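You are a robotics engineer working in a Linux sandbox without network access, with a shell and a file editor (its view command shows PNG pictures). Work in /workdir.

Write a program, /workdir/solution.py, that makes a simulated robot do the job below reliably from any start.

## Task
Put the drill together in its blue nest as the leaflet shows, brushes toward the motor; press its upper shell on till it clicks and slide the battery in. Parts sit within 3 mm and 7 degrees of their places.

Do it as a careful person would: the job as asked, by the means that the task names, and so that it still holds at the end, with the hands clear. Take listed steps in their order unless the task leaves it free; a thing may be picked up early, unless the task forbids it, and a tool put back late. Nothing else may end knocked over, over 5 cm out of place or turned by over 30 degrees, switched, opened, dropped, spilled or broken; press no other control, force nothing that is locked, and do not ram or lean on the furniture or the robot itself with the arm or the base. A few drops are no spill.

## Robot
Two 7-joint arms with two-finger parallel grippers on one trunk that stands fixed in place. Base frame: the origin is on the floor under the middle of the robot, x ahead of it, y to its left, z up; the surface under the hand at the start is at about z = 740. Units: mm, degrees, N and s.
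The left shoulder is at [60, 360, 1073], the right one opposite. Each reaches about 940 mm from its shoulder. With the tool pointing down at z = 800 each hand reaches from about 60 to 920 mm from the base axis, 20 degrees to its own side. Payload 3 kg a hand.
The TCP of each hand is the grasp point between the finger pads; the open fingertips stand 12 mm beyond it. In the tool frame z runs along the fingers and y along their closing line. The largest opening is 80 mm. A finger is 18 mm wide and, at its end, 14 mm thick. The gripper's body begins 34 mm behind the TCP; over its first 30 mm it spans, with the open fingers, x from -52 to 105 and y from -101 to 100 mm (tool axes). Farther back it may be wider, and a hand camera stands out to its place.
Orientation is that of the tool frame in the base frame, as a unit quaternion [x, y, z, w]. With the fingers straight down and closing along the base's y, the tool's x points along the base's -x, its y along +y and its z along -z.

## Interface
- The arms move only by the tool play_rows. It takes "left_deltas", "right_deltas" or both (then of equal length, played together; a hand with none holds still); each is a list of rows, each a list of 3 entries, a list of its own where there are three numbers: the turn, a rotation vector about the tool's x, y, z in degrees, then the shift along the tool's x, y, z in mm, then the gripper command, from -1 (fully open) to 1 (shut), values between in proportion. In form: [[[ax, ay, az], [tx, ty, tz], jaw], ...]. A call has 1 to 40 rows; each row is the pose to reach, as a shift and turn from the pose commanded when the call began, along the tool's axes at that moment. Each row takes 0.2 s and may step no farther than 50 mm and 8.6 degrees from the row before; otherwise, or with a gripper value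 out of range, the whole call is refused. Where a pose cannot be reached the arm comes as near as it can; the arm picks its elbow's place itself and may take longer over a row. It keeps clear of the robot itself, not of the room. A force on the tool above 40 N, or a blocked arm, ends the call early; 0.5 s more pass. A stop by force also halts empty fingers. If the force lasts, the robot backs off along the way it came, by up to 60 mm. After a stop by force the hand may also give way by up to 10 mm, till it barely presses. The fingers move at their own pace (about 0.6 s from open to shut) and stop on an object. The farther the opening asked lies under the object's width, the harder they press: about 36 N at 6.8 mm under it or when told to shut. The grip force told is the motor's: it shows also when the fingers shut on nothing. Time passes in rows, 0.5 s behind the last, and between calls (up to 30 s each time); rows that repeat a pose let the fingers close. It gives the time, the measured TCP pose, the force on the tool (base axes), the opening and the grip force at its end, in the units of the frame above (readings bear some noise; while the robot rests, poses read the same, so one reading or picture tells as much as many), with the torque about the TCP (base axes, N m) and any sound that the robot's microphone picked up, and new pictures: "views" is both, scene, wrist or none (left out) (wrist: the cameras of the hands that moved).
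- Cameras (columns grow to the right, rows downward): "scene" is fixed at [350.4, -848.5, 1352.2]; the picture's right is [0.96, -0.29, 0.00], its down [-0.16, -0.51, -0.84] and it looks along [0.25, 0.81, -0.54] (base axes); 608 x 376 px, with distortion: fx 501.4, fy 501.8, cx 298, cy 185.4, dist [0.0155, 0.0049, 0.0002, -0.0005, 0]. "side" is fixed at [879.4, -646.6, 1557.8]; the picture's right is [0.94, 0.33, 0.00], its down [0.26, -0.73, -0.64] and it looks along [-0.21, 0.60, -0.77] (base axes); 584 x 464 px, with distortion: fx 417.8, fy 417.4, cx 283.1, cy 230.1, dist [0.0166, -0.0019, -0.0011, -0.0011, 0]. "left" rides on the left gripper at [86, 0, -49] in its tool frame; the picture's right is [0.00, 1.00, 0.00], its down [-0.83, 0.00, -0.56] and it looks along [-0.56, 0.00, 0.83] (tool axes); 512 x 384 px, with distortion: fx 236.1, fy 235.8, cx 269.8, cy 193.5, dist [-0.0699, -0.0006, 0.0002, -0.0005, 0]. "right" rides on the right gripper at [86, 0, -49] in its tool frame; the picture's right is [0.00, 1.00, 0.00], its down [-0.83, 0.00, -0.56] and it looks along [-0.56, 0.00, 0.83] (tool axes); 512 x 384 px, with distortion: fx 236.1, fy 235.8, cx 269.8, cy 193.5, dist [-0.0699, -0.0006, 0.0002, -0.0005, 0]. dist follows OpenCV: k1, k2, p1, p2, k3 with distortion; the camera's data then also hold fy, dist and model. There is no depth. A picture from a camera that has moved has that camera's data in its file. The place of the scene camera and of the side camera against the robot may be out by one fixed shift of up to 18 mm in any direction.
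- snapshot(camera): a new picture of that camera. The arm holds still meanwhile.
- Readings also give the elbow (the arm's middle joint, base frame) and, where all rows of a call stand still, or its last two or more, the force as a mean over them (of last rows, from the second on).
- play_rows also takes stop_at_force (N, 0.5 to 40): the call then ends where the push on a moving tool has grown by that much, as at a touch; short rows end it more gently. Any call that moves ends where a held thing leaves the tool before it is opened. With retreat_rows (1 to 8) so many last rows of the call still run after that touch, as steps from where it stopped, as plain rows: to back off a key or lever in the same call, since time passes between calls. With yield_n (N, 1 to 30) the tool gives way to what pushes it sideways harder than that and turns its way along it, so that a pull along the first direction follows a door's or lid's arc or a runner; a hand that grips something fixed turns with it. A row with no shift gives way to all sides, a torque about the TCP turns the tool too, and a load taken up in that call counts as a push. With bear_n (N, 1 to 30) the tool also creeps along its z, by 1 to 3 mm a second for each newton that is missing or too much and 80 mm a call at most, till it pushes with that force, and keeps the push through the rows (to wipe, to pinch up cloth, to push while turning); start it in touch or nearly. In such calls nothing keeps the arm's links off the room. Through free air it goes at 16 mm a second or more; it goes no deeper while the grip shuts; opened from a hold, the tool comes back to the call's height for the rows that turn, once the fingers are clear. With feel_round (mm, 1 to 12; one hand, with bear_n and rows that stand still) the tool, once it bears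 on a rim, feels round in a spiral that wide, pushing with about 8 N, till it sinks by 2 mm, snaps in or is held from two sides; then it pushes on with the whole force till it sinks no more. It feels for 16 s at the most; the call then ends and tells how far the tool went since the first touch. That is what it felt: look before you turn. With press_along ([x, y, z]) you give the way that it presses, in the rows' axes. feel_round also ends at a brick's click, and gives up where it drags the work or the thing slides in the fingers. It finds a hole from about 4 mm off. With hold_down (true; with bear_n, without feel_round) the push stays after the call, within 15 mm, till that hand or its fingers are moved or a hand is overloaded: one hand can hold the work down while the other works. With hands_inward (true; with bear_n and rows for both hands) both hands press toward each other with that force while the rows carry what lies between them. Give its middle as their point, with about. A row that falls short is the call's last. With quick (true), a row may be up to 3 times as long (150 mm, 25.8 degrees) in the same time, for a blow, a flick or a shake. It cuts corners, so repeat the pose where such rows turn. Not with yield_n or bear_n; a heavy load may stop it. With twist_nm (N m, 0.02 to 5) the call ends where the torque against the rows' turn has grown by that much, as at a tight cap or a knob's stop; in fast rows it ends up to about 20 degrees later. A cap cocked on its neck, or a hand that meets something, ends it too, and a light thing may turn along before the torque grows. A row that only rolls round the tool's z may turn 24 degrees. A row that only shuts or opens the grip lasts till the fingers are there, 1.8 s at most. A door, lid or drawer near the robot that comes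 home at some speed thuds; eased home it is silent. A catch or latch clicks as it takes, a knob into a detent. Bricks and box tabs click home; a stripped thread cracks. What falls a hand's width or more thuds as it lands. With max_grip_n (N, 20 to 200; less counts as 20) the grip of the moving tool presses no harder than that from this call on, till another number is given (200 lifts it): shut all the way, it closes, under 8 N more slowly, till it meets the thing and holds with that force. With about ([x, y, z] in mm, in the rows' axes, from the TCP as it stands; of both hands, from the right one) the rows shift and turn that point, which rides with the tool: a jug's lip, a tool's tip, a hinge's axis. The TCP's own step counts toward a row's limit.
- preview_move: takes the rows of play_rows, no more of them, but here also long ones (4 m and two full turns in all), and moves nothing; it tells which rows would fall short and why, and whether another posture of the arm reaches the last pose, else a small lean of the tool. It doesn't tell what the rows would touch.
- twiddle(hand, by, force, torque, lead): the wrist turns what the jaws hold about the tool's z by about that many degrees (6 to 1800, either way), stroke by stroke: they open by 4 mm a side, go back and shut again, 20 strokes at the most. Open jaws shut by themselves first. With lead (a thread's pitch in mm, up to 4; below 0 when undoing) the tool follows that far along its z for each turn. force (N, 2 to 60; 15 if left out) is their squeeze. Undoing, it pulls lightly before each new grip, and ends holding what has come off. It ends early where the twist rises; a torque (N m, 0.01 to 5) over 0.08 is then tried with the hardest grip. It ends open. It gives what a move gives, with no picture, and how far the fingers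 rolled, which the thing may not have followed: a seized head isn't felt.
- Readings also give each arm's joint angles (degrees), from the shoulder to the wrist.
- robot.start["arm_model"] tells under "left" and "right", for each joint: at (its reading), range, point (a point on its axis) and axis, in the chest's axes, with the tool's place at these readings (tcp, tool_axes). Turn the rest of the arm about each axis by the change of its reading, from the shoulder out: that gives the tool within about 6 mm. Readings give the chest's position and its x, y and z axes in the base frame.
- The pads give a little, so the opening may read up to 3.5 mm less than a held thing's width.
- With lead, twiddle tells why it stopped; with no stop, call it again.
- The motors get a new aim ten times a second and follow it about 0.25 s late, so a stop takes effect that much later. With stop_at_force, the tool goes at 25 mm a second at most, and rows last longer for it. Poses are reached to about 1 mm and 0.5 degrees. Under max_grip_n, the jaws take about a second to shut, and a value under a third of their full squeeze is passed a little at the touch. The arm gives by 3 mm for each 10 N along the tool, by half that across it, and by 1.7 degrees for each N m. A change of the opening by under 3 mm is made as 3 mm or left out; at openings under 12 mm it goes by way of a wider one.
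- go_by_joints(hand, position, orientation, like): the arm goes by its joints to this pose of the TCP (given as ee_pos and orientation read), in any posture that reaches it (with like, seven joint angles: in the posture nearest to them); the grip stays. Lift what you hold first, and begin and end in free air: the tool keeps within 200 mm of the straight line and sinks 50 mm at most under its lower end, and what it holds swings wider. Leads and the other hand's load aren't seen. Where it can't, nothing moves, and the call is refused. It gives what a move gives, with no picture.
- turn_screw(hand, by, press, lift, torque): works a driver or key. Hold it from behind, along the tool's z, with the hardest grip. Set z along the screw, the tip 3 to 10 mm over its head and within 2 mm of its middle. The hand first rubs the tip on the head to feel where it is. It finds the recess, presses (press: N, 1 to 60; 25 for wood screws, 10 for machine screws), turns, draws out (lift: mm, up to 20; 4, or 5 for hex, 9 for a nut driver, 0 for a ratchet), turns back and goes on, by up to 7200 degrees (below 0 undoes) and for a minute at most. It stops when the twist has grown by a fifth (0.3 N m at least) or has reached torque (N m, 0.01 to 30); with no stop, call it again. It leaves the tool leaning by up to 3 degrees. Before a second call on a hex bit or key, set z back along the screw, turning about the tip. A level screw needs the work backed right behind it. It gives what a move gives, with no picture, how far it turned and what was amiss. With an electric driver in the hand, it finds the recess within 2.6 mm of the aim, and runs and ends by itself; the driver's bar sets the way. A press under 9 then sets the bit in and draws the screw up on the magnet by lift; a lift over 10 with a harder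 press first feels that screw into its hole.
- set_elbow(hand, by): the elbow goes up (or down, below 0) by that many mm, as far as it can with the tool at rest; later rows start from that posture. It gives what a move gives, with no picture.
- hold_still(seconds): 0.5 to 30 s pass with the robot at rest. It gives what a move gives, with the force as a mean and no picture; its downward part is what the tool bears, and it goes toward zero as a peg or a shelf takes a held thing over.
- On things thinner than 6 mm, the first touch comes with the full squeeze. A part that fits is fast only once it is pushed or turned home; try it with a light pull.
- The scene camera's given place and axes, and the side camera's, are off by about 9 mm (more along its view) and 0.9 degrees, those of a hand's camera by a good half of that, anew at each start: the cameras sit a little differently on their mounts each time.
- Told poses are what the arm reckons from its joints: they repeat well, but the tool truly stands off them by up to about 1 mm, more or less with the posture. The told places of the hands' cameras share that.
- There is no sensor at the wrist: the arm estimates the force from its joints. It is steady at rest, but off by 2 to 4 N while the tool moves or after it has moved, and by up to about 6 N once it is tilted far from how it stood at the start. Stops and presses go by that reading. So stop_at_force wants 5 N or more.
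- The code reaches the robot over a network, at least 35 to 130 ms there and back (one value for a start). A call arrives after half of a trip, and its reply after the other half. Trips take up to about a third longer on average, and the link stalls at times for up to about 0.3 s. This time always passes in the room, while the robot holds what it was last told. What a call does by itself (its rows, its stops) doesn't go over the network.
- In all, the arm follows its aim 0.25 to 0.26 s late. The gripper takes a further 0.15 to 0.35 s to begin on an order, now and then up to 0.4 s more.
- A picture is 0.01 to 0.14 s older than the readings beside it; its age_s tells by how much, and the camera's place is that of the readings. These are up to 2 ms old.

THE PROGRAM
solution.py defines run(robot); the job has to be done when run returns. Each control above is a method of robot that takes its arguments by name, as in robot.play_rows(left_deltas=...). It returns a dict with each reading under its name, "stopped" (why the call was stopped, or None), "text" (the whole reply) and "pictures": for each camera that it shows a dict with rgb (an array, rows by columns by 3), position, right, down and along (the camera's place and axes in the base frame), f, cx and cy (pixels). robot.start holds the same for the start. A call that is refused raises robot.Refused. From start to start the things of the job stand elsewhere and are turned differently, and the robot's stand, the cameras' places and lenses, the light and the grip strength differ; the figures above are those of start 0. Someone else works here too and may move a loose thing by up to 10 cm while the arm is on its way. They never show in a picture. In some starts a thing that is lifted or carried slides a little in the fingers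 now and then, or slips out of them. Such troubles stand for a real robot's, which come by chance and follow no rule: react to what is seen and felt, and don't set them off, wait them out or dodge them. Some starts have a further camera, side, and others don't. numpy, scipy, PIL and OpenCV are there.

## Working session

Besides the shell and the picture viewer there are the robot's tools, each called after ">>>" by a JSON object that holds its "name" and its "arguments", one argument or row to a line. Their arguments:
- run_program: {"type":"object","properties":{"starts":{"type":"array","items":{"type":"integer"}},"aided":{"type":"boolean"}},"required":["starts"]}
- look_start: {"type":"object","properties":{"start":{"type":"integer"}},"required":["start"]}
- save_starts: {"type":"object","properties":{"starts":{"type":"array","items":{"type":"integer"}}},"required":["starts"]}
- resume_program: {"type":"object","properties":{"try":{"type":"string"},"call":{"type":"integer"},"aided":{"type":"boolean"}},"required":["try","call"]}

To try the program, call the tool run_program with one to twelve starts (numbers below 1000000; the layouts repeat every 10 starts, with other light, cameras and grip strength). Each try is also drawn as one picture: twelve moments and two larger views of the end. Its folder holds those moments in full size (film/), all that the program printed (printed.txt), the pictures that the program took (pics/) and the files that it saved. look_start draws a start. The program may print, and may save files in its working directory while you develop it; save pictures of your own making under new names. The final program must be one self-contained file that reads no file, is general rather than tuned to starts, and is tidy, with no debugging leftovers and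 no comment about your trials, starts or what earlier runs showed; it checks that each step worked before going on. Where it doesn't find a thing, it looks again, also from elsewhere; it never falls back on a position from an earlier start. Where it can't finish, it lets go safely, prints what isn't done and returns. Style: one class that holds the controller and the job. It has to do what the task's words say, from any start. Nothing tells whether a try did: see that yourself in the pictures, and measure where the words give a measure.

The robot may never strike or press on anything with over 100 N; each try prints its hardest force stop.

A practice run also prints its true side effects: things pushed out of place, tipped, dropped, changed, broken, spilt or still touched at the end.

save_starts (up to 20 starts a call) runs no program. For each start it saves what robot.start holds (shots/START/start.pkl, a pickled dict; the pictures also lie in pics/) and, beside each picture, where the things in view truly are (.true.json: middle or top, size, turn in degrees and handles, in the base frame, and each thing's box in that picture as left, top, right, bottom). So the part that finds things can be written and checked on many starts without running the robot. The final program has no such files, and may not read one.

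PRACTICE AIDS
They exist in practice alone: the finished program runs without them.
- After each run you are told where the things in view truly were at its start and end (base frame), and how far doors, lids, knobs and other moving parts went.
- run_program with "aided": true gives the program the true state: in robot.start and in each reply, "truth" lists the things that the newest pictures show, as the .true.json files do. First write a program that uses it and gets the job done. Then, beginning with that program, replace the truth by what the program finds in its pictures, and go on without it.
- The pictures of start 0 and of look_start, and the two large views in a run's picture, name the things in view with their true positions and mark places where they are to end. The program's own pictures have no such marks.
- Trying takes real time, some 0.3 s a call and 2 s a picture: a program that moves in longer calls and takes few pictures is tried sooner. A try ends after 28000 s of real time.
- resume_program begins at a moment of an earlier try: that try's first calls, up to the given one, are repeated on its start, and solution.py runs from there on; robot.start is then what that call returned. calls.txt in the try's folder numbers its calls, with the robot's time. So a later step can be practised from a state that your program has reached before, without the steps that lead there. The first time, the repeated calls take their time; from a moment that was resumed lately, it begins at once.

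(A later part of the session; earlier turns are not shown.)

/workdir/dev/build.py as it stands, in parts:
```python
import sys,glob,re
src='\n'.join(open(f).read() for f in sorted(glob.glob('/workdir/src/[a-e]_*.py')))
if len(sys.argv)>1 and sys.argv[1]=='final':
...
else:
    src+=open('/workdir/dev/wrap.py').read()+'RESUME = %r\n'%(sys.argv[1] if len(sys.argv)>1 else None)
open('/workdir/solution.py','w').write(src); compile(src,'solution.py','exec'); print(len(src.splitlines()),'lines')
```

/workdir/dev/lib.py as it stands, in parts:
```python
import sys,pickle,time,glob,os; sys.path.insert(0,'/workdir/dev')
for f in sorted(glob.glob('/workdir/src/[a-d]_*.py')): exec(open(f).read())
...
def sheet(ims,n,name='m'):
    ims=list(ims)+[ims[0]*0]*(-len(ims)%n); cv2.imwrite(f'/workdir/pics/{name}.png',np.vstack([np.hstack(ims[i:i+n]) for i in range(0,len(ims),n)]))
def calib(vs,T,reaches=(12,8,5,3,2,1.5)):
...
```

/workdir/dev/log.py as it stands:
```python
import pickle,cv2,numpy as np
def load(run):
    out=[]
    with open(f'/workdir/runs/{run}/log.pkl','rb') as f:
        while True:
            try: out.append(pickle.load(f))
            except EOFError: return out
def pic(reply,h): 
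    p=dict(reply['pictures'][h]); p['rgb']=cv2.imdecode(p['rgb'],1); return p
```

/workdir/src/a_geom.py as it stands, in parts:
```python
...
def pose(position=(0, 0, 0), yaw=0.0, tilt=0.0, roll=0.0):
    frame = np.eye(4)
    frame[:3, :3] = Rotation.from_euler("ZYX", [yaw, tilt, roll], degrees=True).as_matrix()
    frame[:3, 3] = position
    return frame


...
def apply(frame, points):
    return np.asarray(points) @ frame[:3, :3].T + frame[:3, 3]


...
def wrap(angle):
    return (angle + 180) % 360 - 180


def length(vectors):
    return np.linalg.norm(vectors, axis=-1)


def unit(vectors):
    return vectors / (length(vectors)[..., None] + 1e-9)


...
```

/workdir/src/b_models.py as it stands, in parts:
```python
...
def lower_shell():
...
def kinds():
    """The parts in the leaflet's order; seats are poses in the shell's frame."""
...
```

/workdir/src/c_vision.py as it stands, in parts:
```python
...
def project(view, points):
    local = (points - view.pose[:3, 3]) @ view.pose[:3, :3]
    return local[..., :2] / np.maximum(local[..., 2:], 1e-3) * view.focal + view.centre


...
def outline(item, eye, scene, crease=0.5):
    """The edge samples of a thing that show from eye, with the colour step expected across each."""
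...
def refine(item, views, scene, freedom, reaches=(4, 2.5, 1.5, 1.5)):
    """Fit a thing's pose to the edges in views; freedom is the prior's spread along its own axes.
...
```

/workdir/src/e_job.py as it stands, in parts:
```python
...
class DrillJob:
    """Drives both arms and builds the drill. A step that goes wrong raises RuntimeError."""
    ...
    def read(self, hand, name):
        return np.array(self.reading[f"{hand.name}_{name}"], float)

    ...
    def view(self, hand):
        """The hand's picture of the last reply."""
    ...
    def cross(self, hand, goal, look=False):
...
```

>>> {"name": "run_program", "arguments": {
  "starts": [0]
}}

```text
start 0: the program ran to its end; ended at 289 s after 281 calls; force stops 0; side effects: none; picture: runs/011_start0/film.png
truly, at the start (base frame, mm): gear unit with chuck middle [822.0, 246.0, 760.0], turned -173.0 degrees; drill motor middle [768.0, 60.0, 758.0], turned -46.0 degrees; brass brush holder middle [658.0, 156.0, 752.0], turned 26.0 degrees; brass brush holder middle [881.0, 162.0, 752.0], turned 150.0 degrees; dust filter middle [786.0, -42.0, 753.0], turned 67.0 degrees; red speed slide middle [469.0, 2.0, 751.0], turned -161.0 degrees; white work light middle [567.0, 199.0, 751.0], turned 72.0 degrees; yellow reversing lever middle [499.0, 133.0, 751.0], turned 116.0 degrees; belt clip middle [710.0, 128.0, 751.0], turned -167.0 degrees; trigger switch middle [501.0, 246.0, 756.0], turned 122.0 degrees; blue capacitor middle [615.0, 105.0, 755.0], turned -46.0 degrees; green control board middle [781.0, -105.0, 756.0], turned 65.0 degrees; grey terminal block middle [629.0, -236.0, 755.0], turned 25.0 degrees; drill battery middle [404.0, -141.0, 764.0], turned -146.0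 degrees; upper drill shell middle [702.0, -358.0, 752.0], turned -6.0 degrees; lower drill shell middle [637.0, -84.0, 758.0], turned -90.0 degrees
truly, at the end (base frame, mm): gear unit with chuck middle [822.0, 246.0, 760.0], turned -173.0 degrees; drill motor middle [768.0, 60.0, 758.0], turned -46.0 degrees; brass brush holder middle [658.0, 156.0, 752.0], turned 26.0 degrees; brass brush holder middle [881.0, 162.0, 752.0], turned 150.0 degrees; dust filter middle [786.0, -42.0, 753.0], turned 67.0 degrees; red speed slide middle [469.0, 2.0, 751.0], turned -161.0 degrees; white work light middle [567.0, 199.0, 751.0], turned 72.0 degrees; yellow reversing lever middle [499.0, 133.0, 751.0], turned 116.0 degrees; belt clip middle [710.0, 128.0, 751.0], turned -167.0 degrees; trigger switch middle [501.0, 246.0, 756.0], turned 122.0 degrees; blue capacitor middle [615.0, 105.0, 755.0], turned -46.0 degrees; green control board middle [781.0, -105.0, 756.0], turned 65.0 degrees; grey terminal block middle [629.0, -236.0, 755.0], turned 25.0 degrees; drill battery middle [404.0, -141.0, 764.0], turned -146.0 degrees; upper drill shell middle [702.0, -358.0, 752.0], turned -6.0 degrees; lower drill shell middle [637.0, -84.0, 758.0], turned -90.0 degrees
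```

```bash
cd /workdir; sed 's/  */ /g; s/\[ /[/g; s/ \]/]/g' runs/011_start0/exp.txt | cut -c1-900
```

```text
arrive [-0.1 0. 0.] [-0.7 -0.5 0.2] hold [-0.7 -0.5 0.2] [-0.7 -0.5 0.2]
descent 2mm steps [-0.8 -0.6 0.1] [-1. -0.6 0.1] [-0.7 -0.5 0.8] [-0.8 -0.6 0.5] [-0.5 -0.6 0.2] [-0.7 -0.6 0.] [-0.6 -0.5 0.7] [-0.6 -0.3 0.1]
integral 1.0 [-0.1 -0.6 0.6] [-0.2 0.4 -0.8] [-0.1 0.4 0.3] [-0.4 -0.8 0.1] [0.1 0.3 0.5] [1.1 0. -0.7] [-0.7 0.3 0.4] [0. -0.5 -0.7]
integral 0.5 [-0.8 -1.2 0.3] [-0.3 0.5 -0.2] [-0.4 0.4 -0.2] [1. 0.1 0.7] [-0.5 0.4 -0.6] [-0.4 0.4 -0.4] [0.1 -0.5 0.1] [-0.1 -0.4 0.]
descending integral [-1.3 -0.6 0.2] [0.2 0.1 -0.1] [0.4 0.1 0.1] [0.4 0. 0.3] [-0.2 0.6 0.5] [-0.2 -0.8 0.2] [0.1 0.2 0.6] [0. 0. 0.4]
y steps .3 -0.6 0.3 0.1 0.2 1.6 1.5 1.5 1.5 1.5 1.5 0.3 0.4 0.4 -1.0 -0.9 -0.9 -0.9 -1.8 -1.7 -1.7
x steps .3 -0.2 -0.2 -0.2 1.1 1.0 1.0 2.0 1.1 1.2 1.1 1.1 -0.1 0.0 -0.4 -0.3 -1.2 -1.0 -1.1 -2.5 -2.4
repeat descents [-0.4 -0.4 0.4] [-0.3 -0.7 0.1] [0. -0.1 -0.1] [0.3 -0.1 0.2] [0. -0.4 0.5] [-0.2 -0.3 0.1]
arrive [-0.2 -0.6 0.1] [-0.1 -1.1 -0.1] hold [-0.1 -0.6 0.3] [-0.1 -0.6 0.3]
descent 2mm steps [0. -0.6 0.] [-0.5 -0.1 0.1] [-0.6 -0.7 -0.2] [-0.4 -0.7 0.2] [-0.1 -0.6 -0.1] [-0.5 -0.6 -0.1] [-0.4 -0.6 0.5] [-0.1 -0.7 0.]
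integral 1.0 [-0.7 -0.9 0.5] [0.6 0.8 -1.] [-0.5 -0.1 0.2] [0.4 -0.2 0.2] [-0.9 0.2 0.3] [0.4 -0.4 0.1] [0.4 -0.3 0.2] [-0.1 1.2 -0.8]
integral 0.5 [0. -0.5 0.4] [-0.1 -0.4 0.2] [-0.1 -0.4 0.1] [-0.1 -0.4 0.2] [-0.2 0.8 -0.2] [-0.5 0.4 -0.4] [-0.5 0.4 -0.4] [0. -0.4 -0.5]
descending integral [-0.4 -1.1 0.7] [-0.6 1. 0.2] [0. -0.4 -0.4] [0.5 0.1 0.1] [-0.8 0.1 0.] [0.5 -0.2 0.4] [0.5 -0.4 0.] [-0.2 0.7 -0.3]
y steps .3 -0.2 -0.2 0.8 0.7 0.7 0.7 1.7 1.6 0.8 0.9 0.9 0.9 -0.3 -0.2 -0.2 -1.2 -1.1 -1.2 -1.2 -2.5
x steps .3 -0.8 0.2 0.1 0.2 0.2 1.5 1.4 1.4 1.4 0.3 0.3 0.3 0.3 -0.8 -0.7 -0.8 -1.2 -1.1 -2.4 -2.3
repeat descents [-0.4 -0.8 0.1] [-0.2 -0.4 -0.1] [-0.8 -0.4 0.3] [-0.4 -0.4 -0.1] [-0.2 -0.7 0.1] [-0.4 -0.8 -0.1]
arrive [-0.6 -0.4 0.1] [-0.9 -0.4 0.7] hold [-1.1 -0.1 0.5] [-1.2 -0.1 0.5]
descent 2mm steps [-1.1 -0.3 0.5] [-1. -0.2 0.3] [-1.2 -0.2 0.1] [-1.2 -0.2 -0.3] [-1.1 -0.4 0.3] [-1. -0.4 -0.3] [-1. -0.2 0.4] [-1. -0.1 -0.1]
integral 1.0 [-0.4 -1. 0.3] [0.2 1.1 0.5] [-0.4 -0.6 -0.9] [-0.2 0.3 0.6] [-0.2 0.5 -0.4] [0.5 -1.1 -0.4] [-0.3 0.4 0.6] [-0.1 0.2 -0.5]
integral 0.5 [-0.7 -0.1 0.] [-0.4 -0.5 0.5] [-0.4 -0.5 0.4] [-0.4 -0.5 0.4] [0.8 0.2 -0.9] [-0.2 0.7 0.2] [-0.2 0.7 0.2] [-0.5 -0.4 0.5]
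descending integral [-1. -0.7 0.4] [0.5 0. 0.1] [0.3 0.3 0.2] [-0.1 0.3 0.7] [-0.2 0.2 0.6] [-0.2 -0.3 0.3] [-0.1 -0.2 0.4] [-0.3 -0.3 0.2]
y steps .3 -0.4 -0.5 0.7 0.6 0.6 1.9 1.8 1.8 1.8 0.1 0.2 0.2 -0.4 0.2 -1.2 -1.1 -1.1 -1.1 -2.1 -2.5
x steps .3 -0.7 0.5 0.3 0.3 0.3 1.6 1.5 1.5 1.5 0.4 0.6 0.5 -0.8 -0.7 -0.7 -0.7 -1.6 -1.4 -1.5 -2.8
repeat descents [-0.8 -0.9 0.1] [-0.4 0. 0.4] [-0.6 -0.8 0.8] [-0.5 -0.5 -0.1] [-0.6 -1.1 0.4] [-0.2 -1.2 0.6]
{'stopped': None, 'text': 'right hand would fall short: row 1 (row 1: the arm is stretched; short by 162.0 mm and 0.0 degrees; no clear posture reaches the last pose from here)', 'right hand would fall short': 'row 1 (row 1: the arm is stretched; short by 162.0 mm and 0.0 degrees; no clear posture reaches the last pose from here)', 'pictures': {}}
time: 289.1
left_ee_pos: [510.1, 260.5, 1077.3]
left_orientation: [0.0, 1.0, 0.0, 0.0]
left_ft_force: [0.7, -0.2, 0.0]
left_torque: [0.0, -0.19, 0.01]
left_finger_gap: 79.9
left_grasp_force: 0.0
left_joint angles: [6.5, -15.2, 5.6, 134.3, 1.7, 60.8, 11.1]
left_elbow: [56.0, 352.0, 1399.0]
right_ee_pos: [499.9, -200.7, 1040.3]
right_orientation: [-0.002, 1.0, 0.001, 0.002]
right_ft_force: [-0.1, -1.1, -0.9]
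right_torque: [0.17, 0.01, -0.05]
right_finger_gap: 40.0
right_grasp_force: 0.0
right_joint angles: [15.1, -11.7, 4.7, 136.6, 1.2, 54.8, 18.8]
right_elbow: [73.9, -348.8, 1399.2]
chest position: [-0.1, -0.0, 1073.0]
chest axes: [[1.0, -0.0002, 0.0], [0.0002, 1.0, 0.0001], [0.0, -0.0001, 1.0]]
```

```bash
cd /workdir; cat > dev/tiles.py <<'E'
import sys,glob,cv2,numpy as np
run=sys.argv[1]; lo,hi=int(sys.argv[2]),int(sys.argv[3]); n=int(sys.argv[4]) if len(sys.argv)>4 else 8
ims=[cv2.imread(f) for f in sorted(glob.glob(f'/workdir/runs/{run}/tile_*.jpg')) if lo<=int(f.split('_')[-2])<=hi]
ims+=[ims[0]*0]*(-len(ims)%n); cv2.imwrite('/workdir/pics/m.png',np.vstack([np.hstack(ims[i:i+n]) for i in range(0,len(ims),n)]))
E
python3 dev/tiles.py 010_start0 60 133
```

```text
(no output)
```

View /workdir/pics/m.png

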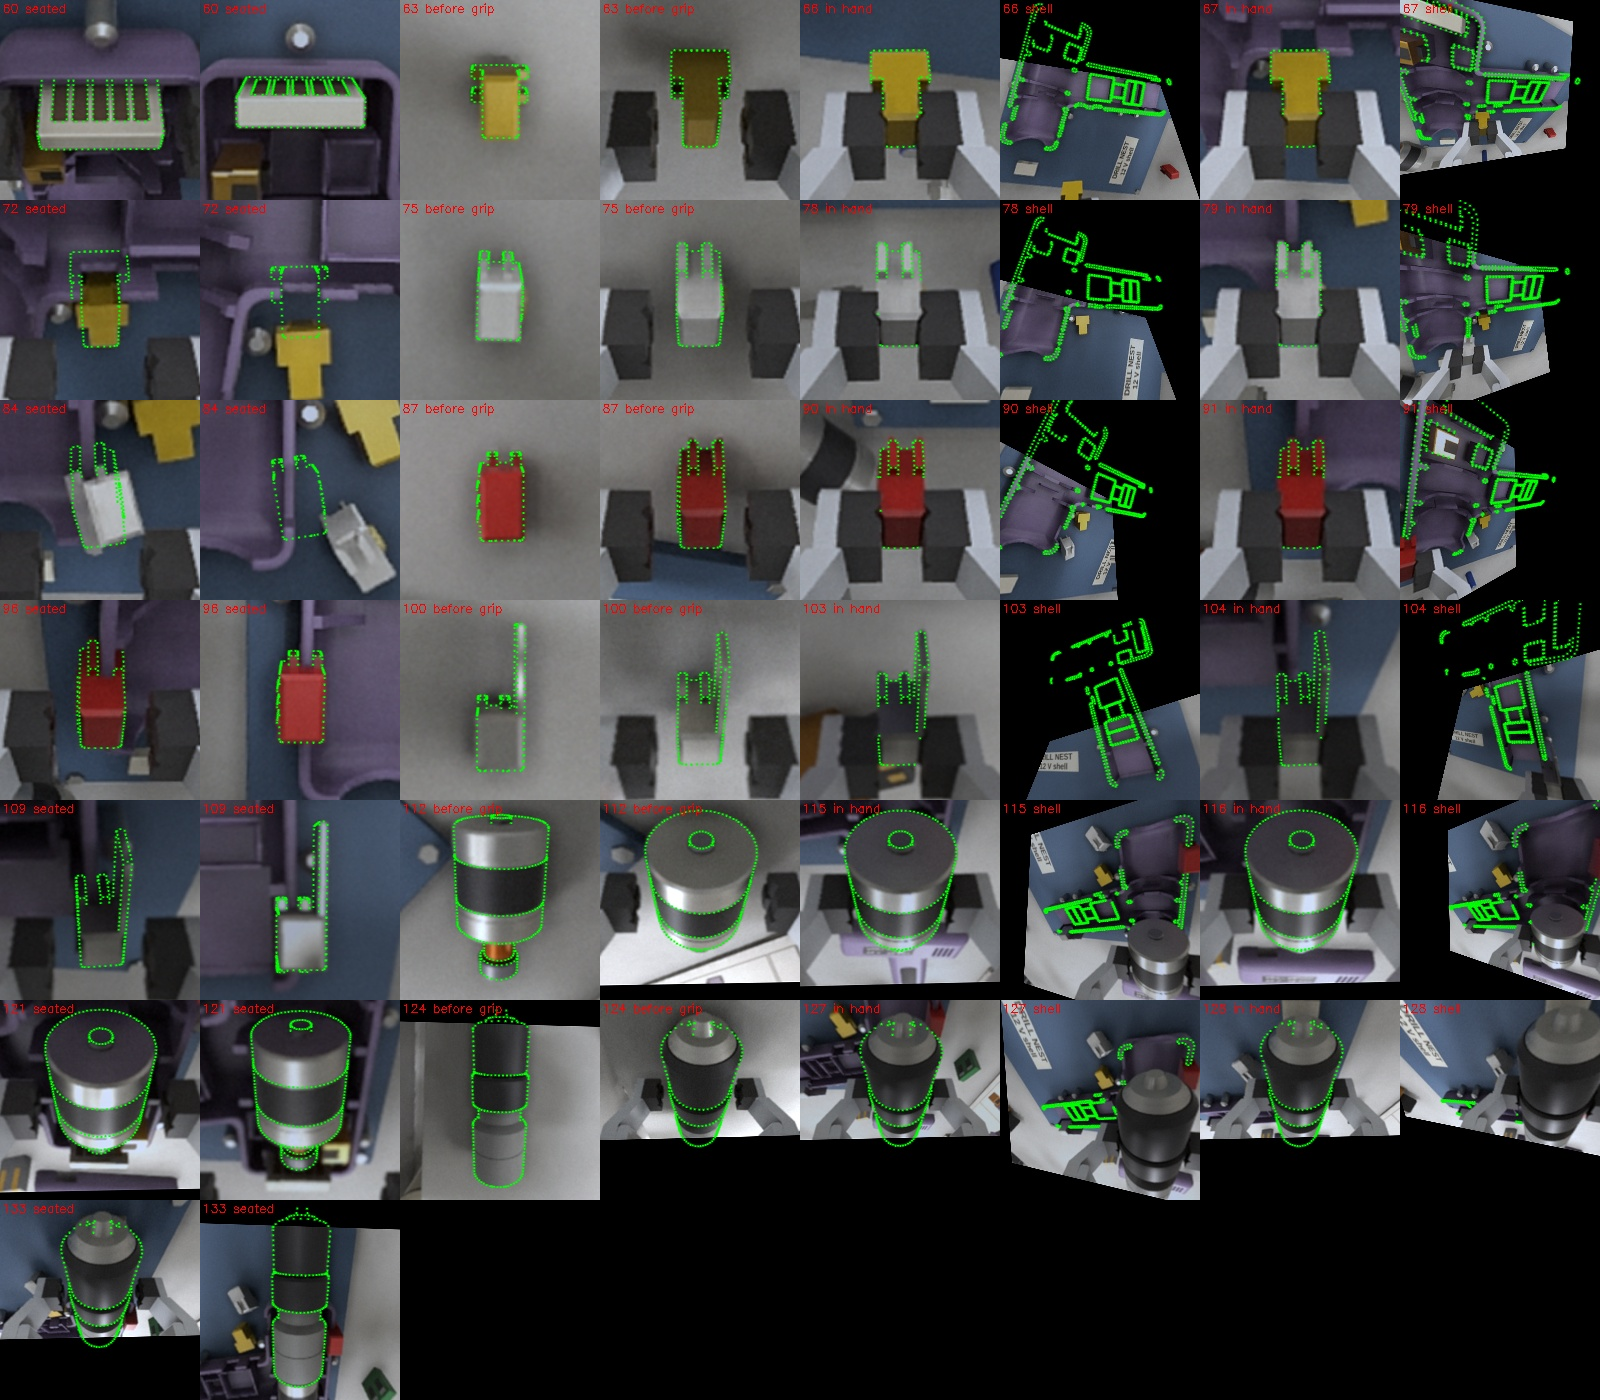

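```bash
cd /workdir; cat > dev/rv.py <<'E'
# views of a logged run, with the state's calibration
import sys,pickle,glob,time; sys.path.insert(0,'/workdir/dev')
for f in sorted(glob.glob('/workdir/src/[a-e]_*.py')): exec(open(f).read())
exec(open('/workdir/dev/wrap.py').read())
import log
np.set_printoptions(suppress=True,linewidth=170,precision=2)
def sheet(ims,n,name='m'):
    ims=list(ims)+[ims[0]*0]*(-len(ims)%n); cv2.imwrite(f'/workdir/pics/{name}.png',np.vstack([np.hstack(ims[i:i+n]) for i in range(0,len(ims),n)]))
def reply(L,n):
    r=dict([e for e in L if e[0]==n][0][3]); r['pictures']={h:log.pic(r,h) for h in r['pictures']}; return r
def job_at(run,n,L=None):
    L=L or log.load(run); fs=[f for f in sorted(glob.glob(f'/workdir/runs/{run}/state_*.pkl')) if int(f[-7:-4])<=n]
    job=DrillJob.__new__(DrillJob); job.__dict__.update(pickle.load(open(fs[-1],'rb'))[1]); job.L=L
    for it,(k,s) in zip(job.parts,[(k,s) for k in kinds() for s in k.seats]): it.kind,it.shape,it.seat=k,k.shape,s
    job.shell.shape=lower_shell()
    return job
def view_at(job,n):
    job.reading=reply(job.L,n); h=[h for h in job.hands if h.name in job.reading['pictures']][0]; return job.view(h)
def crop(v,c,half,its=(),scene=(),n=400,gain=1.0,text=''):
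    d=unit(c-v.pose[:3,3]); r=unit(np.cross(v.pose[:3,1],d)); dn=np.cross(d,r); g=np.mgrid[-1:1:n*1j,-1:1:n*1j]*half
    im=cv2.remap(np.clip(v.image[:,:,::-1]*150*gain,0,255).astype(np.uint8),project(v,c+g[1][...,None]*r+g[0][...,None]*dn).astype(np.float32),None,cv2.INTER_CUBIC)
    for it in its:
        q=outline(it,v.pose[:3,3],list(its)+list(scene)+v.near).points-v.pose[:3,3]; q=q/(q@d)[:,None]*length(c-v.pose[:3,3])
        for a,b in zip(q@r,q@dn): cv2.circle(im,(int((a/half+1)*(n-1)*2),int((b/half+1)*(n-1)*2)),3,(0,255,0),-1,cv2.LINE_AA,2)
    cv2.putText(im,str(text),(2,12),0,.45,(0,0,255),1); return im
E
cat > dev/t19.py <<'E'
exec(open('/workdir/dev/rv.py').read())
job=job_at('010_start0',60); ims=[]
for k,ns in ((3,(66,67,72,78)),(4,(78,79,84,90)),(4,(115,133,140,32))):
  for n in ns:
    v=view_at(job,n); job.shell.pose=job.hands[0].nest; refine(job.shell,[v],[],(1,1,.7,.15,.15,.4))
    ims.append(crop(v,apply(job.shell.pose@job.parts[k].seat,[0,0,8]),24,[job.shell],gain=1.7,text=n))
sheet(ims,4)
E
python3 dev/t19.py
```

```text
(no output)
```

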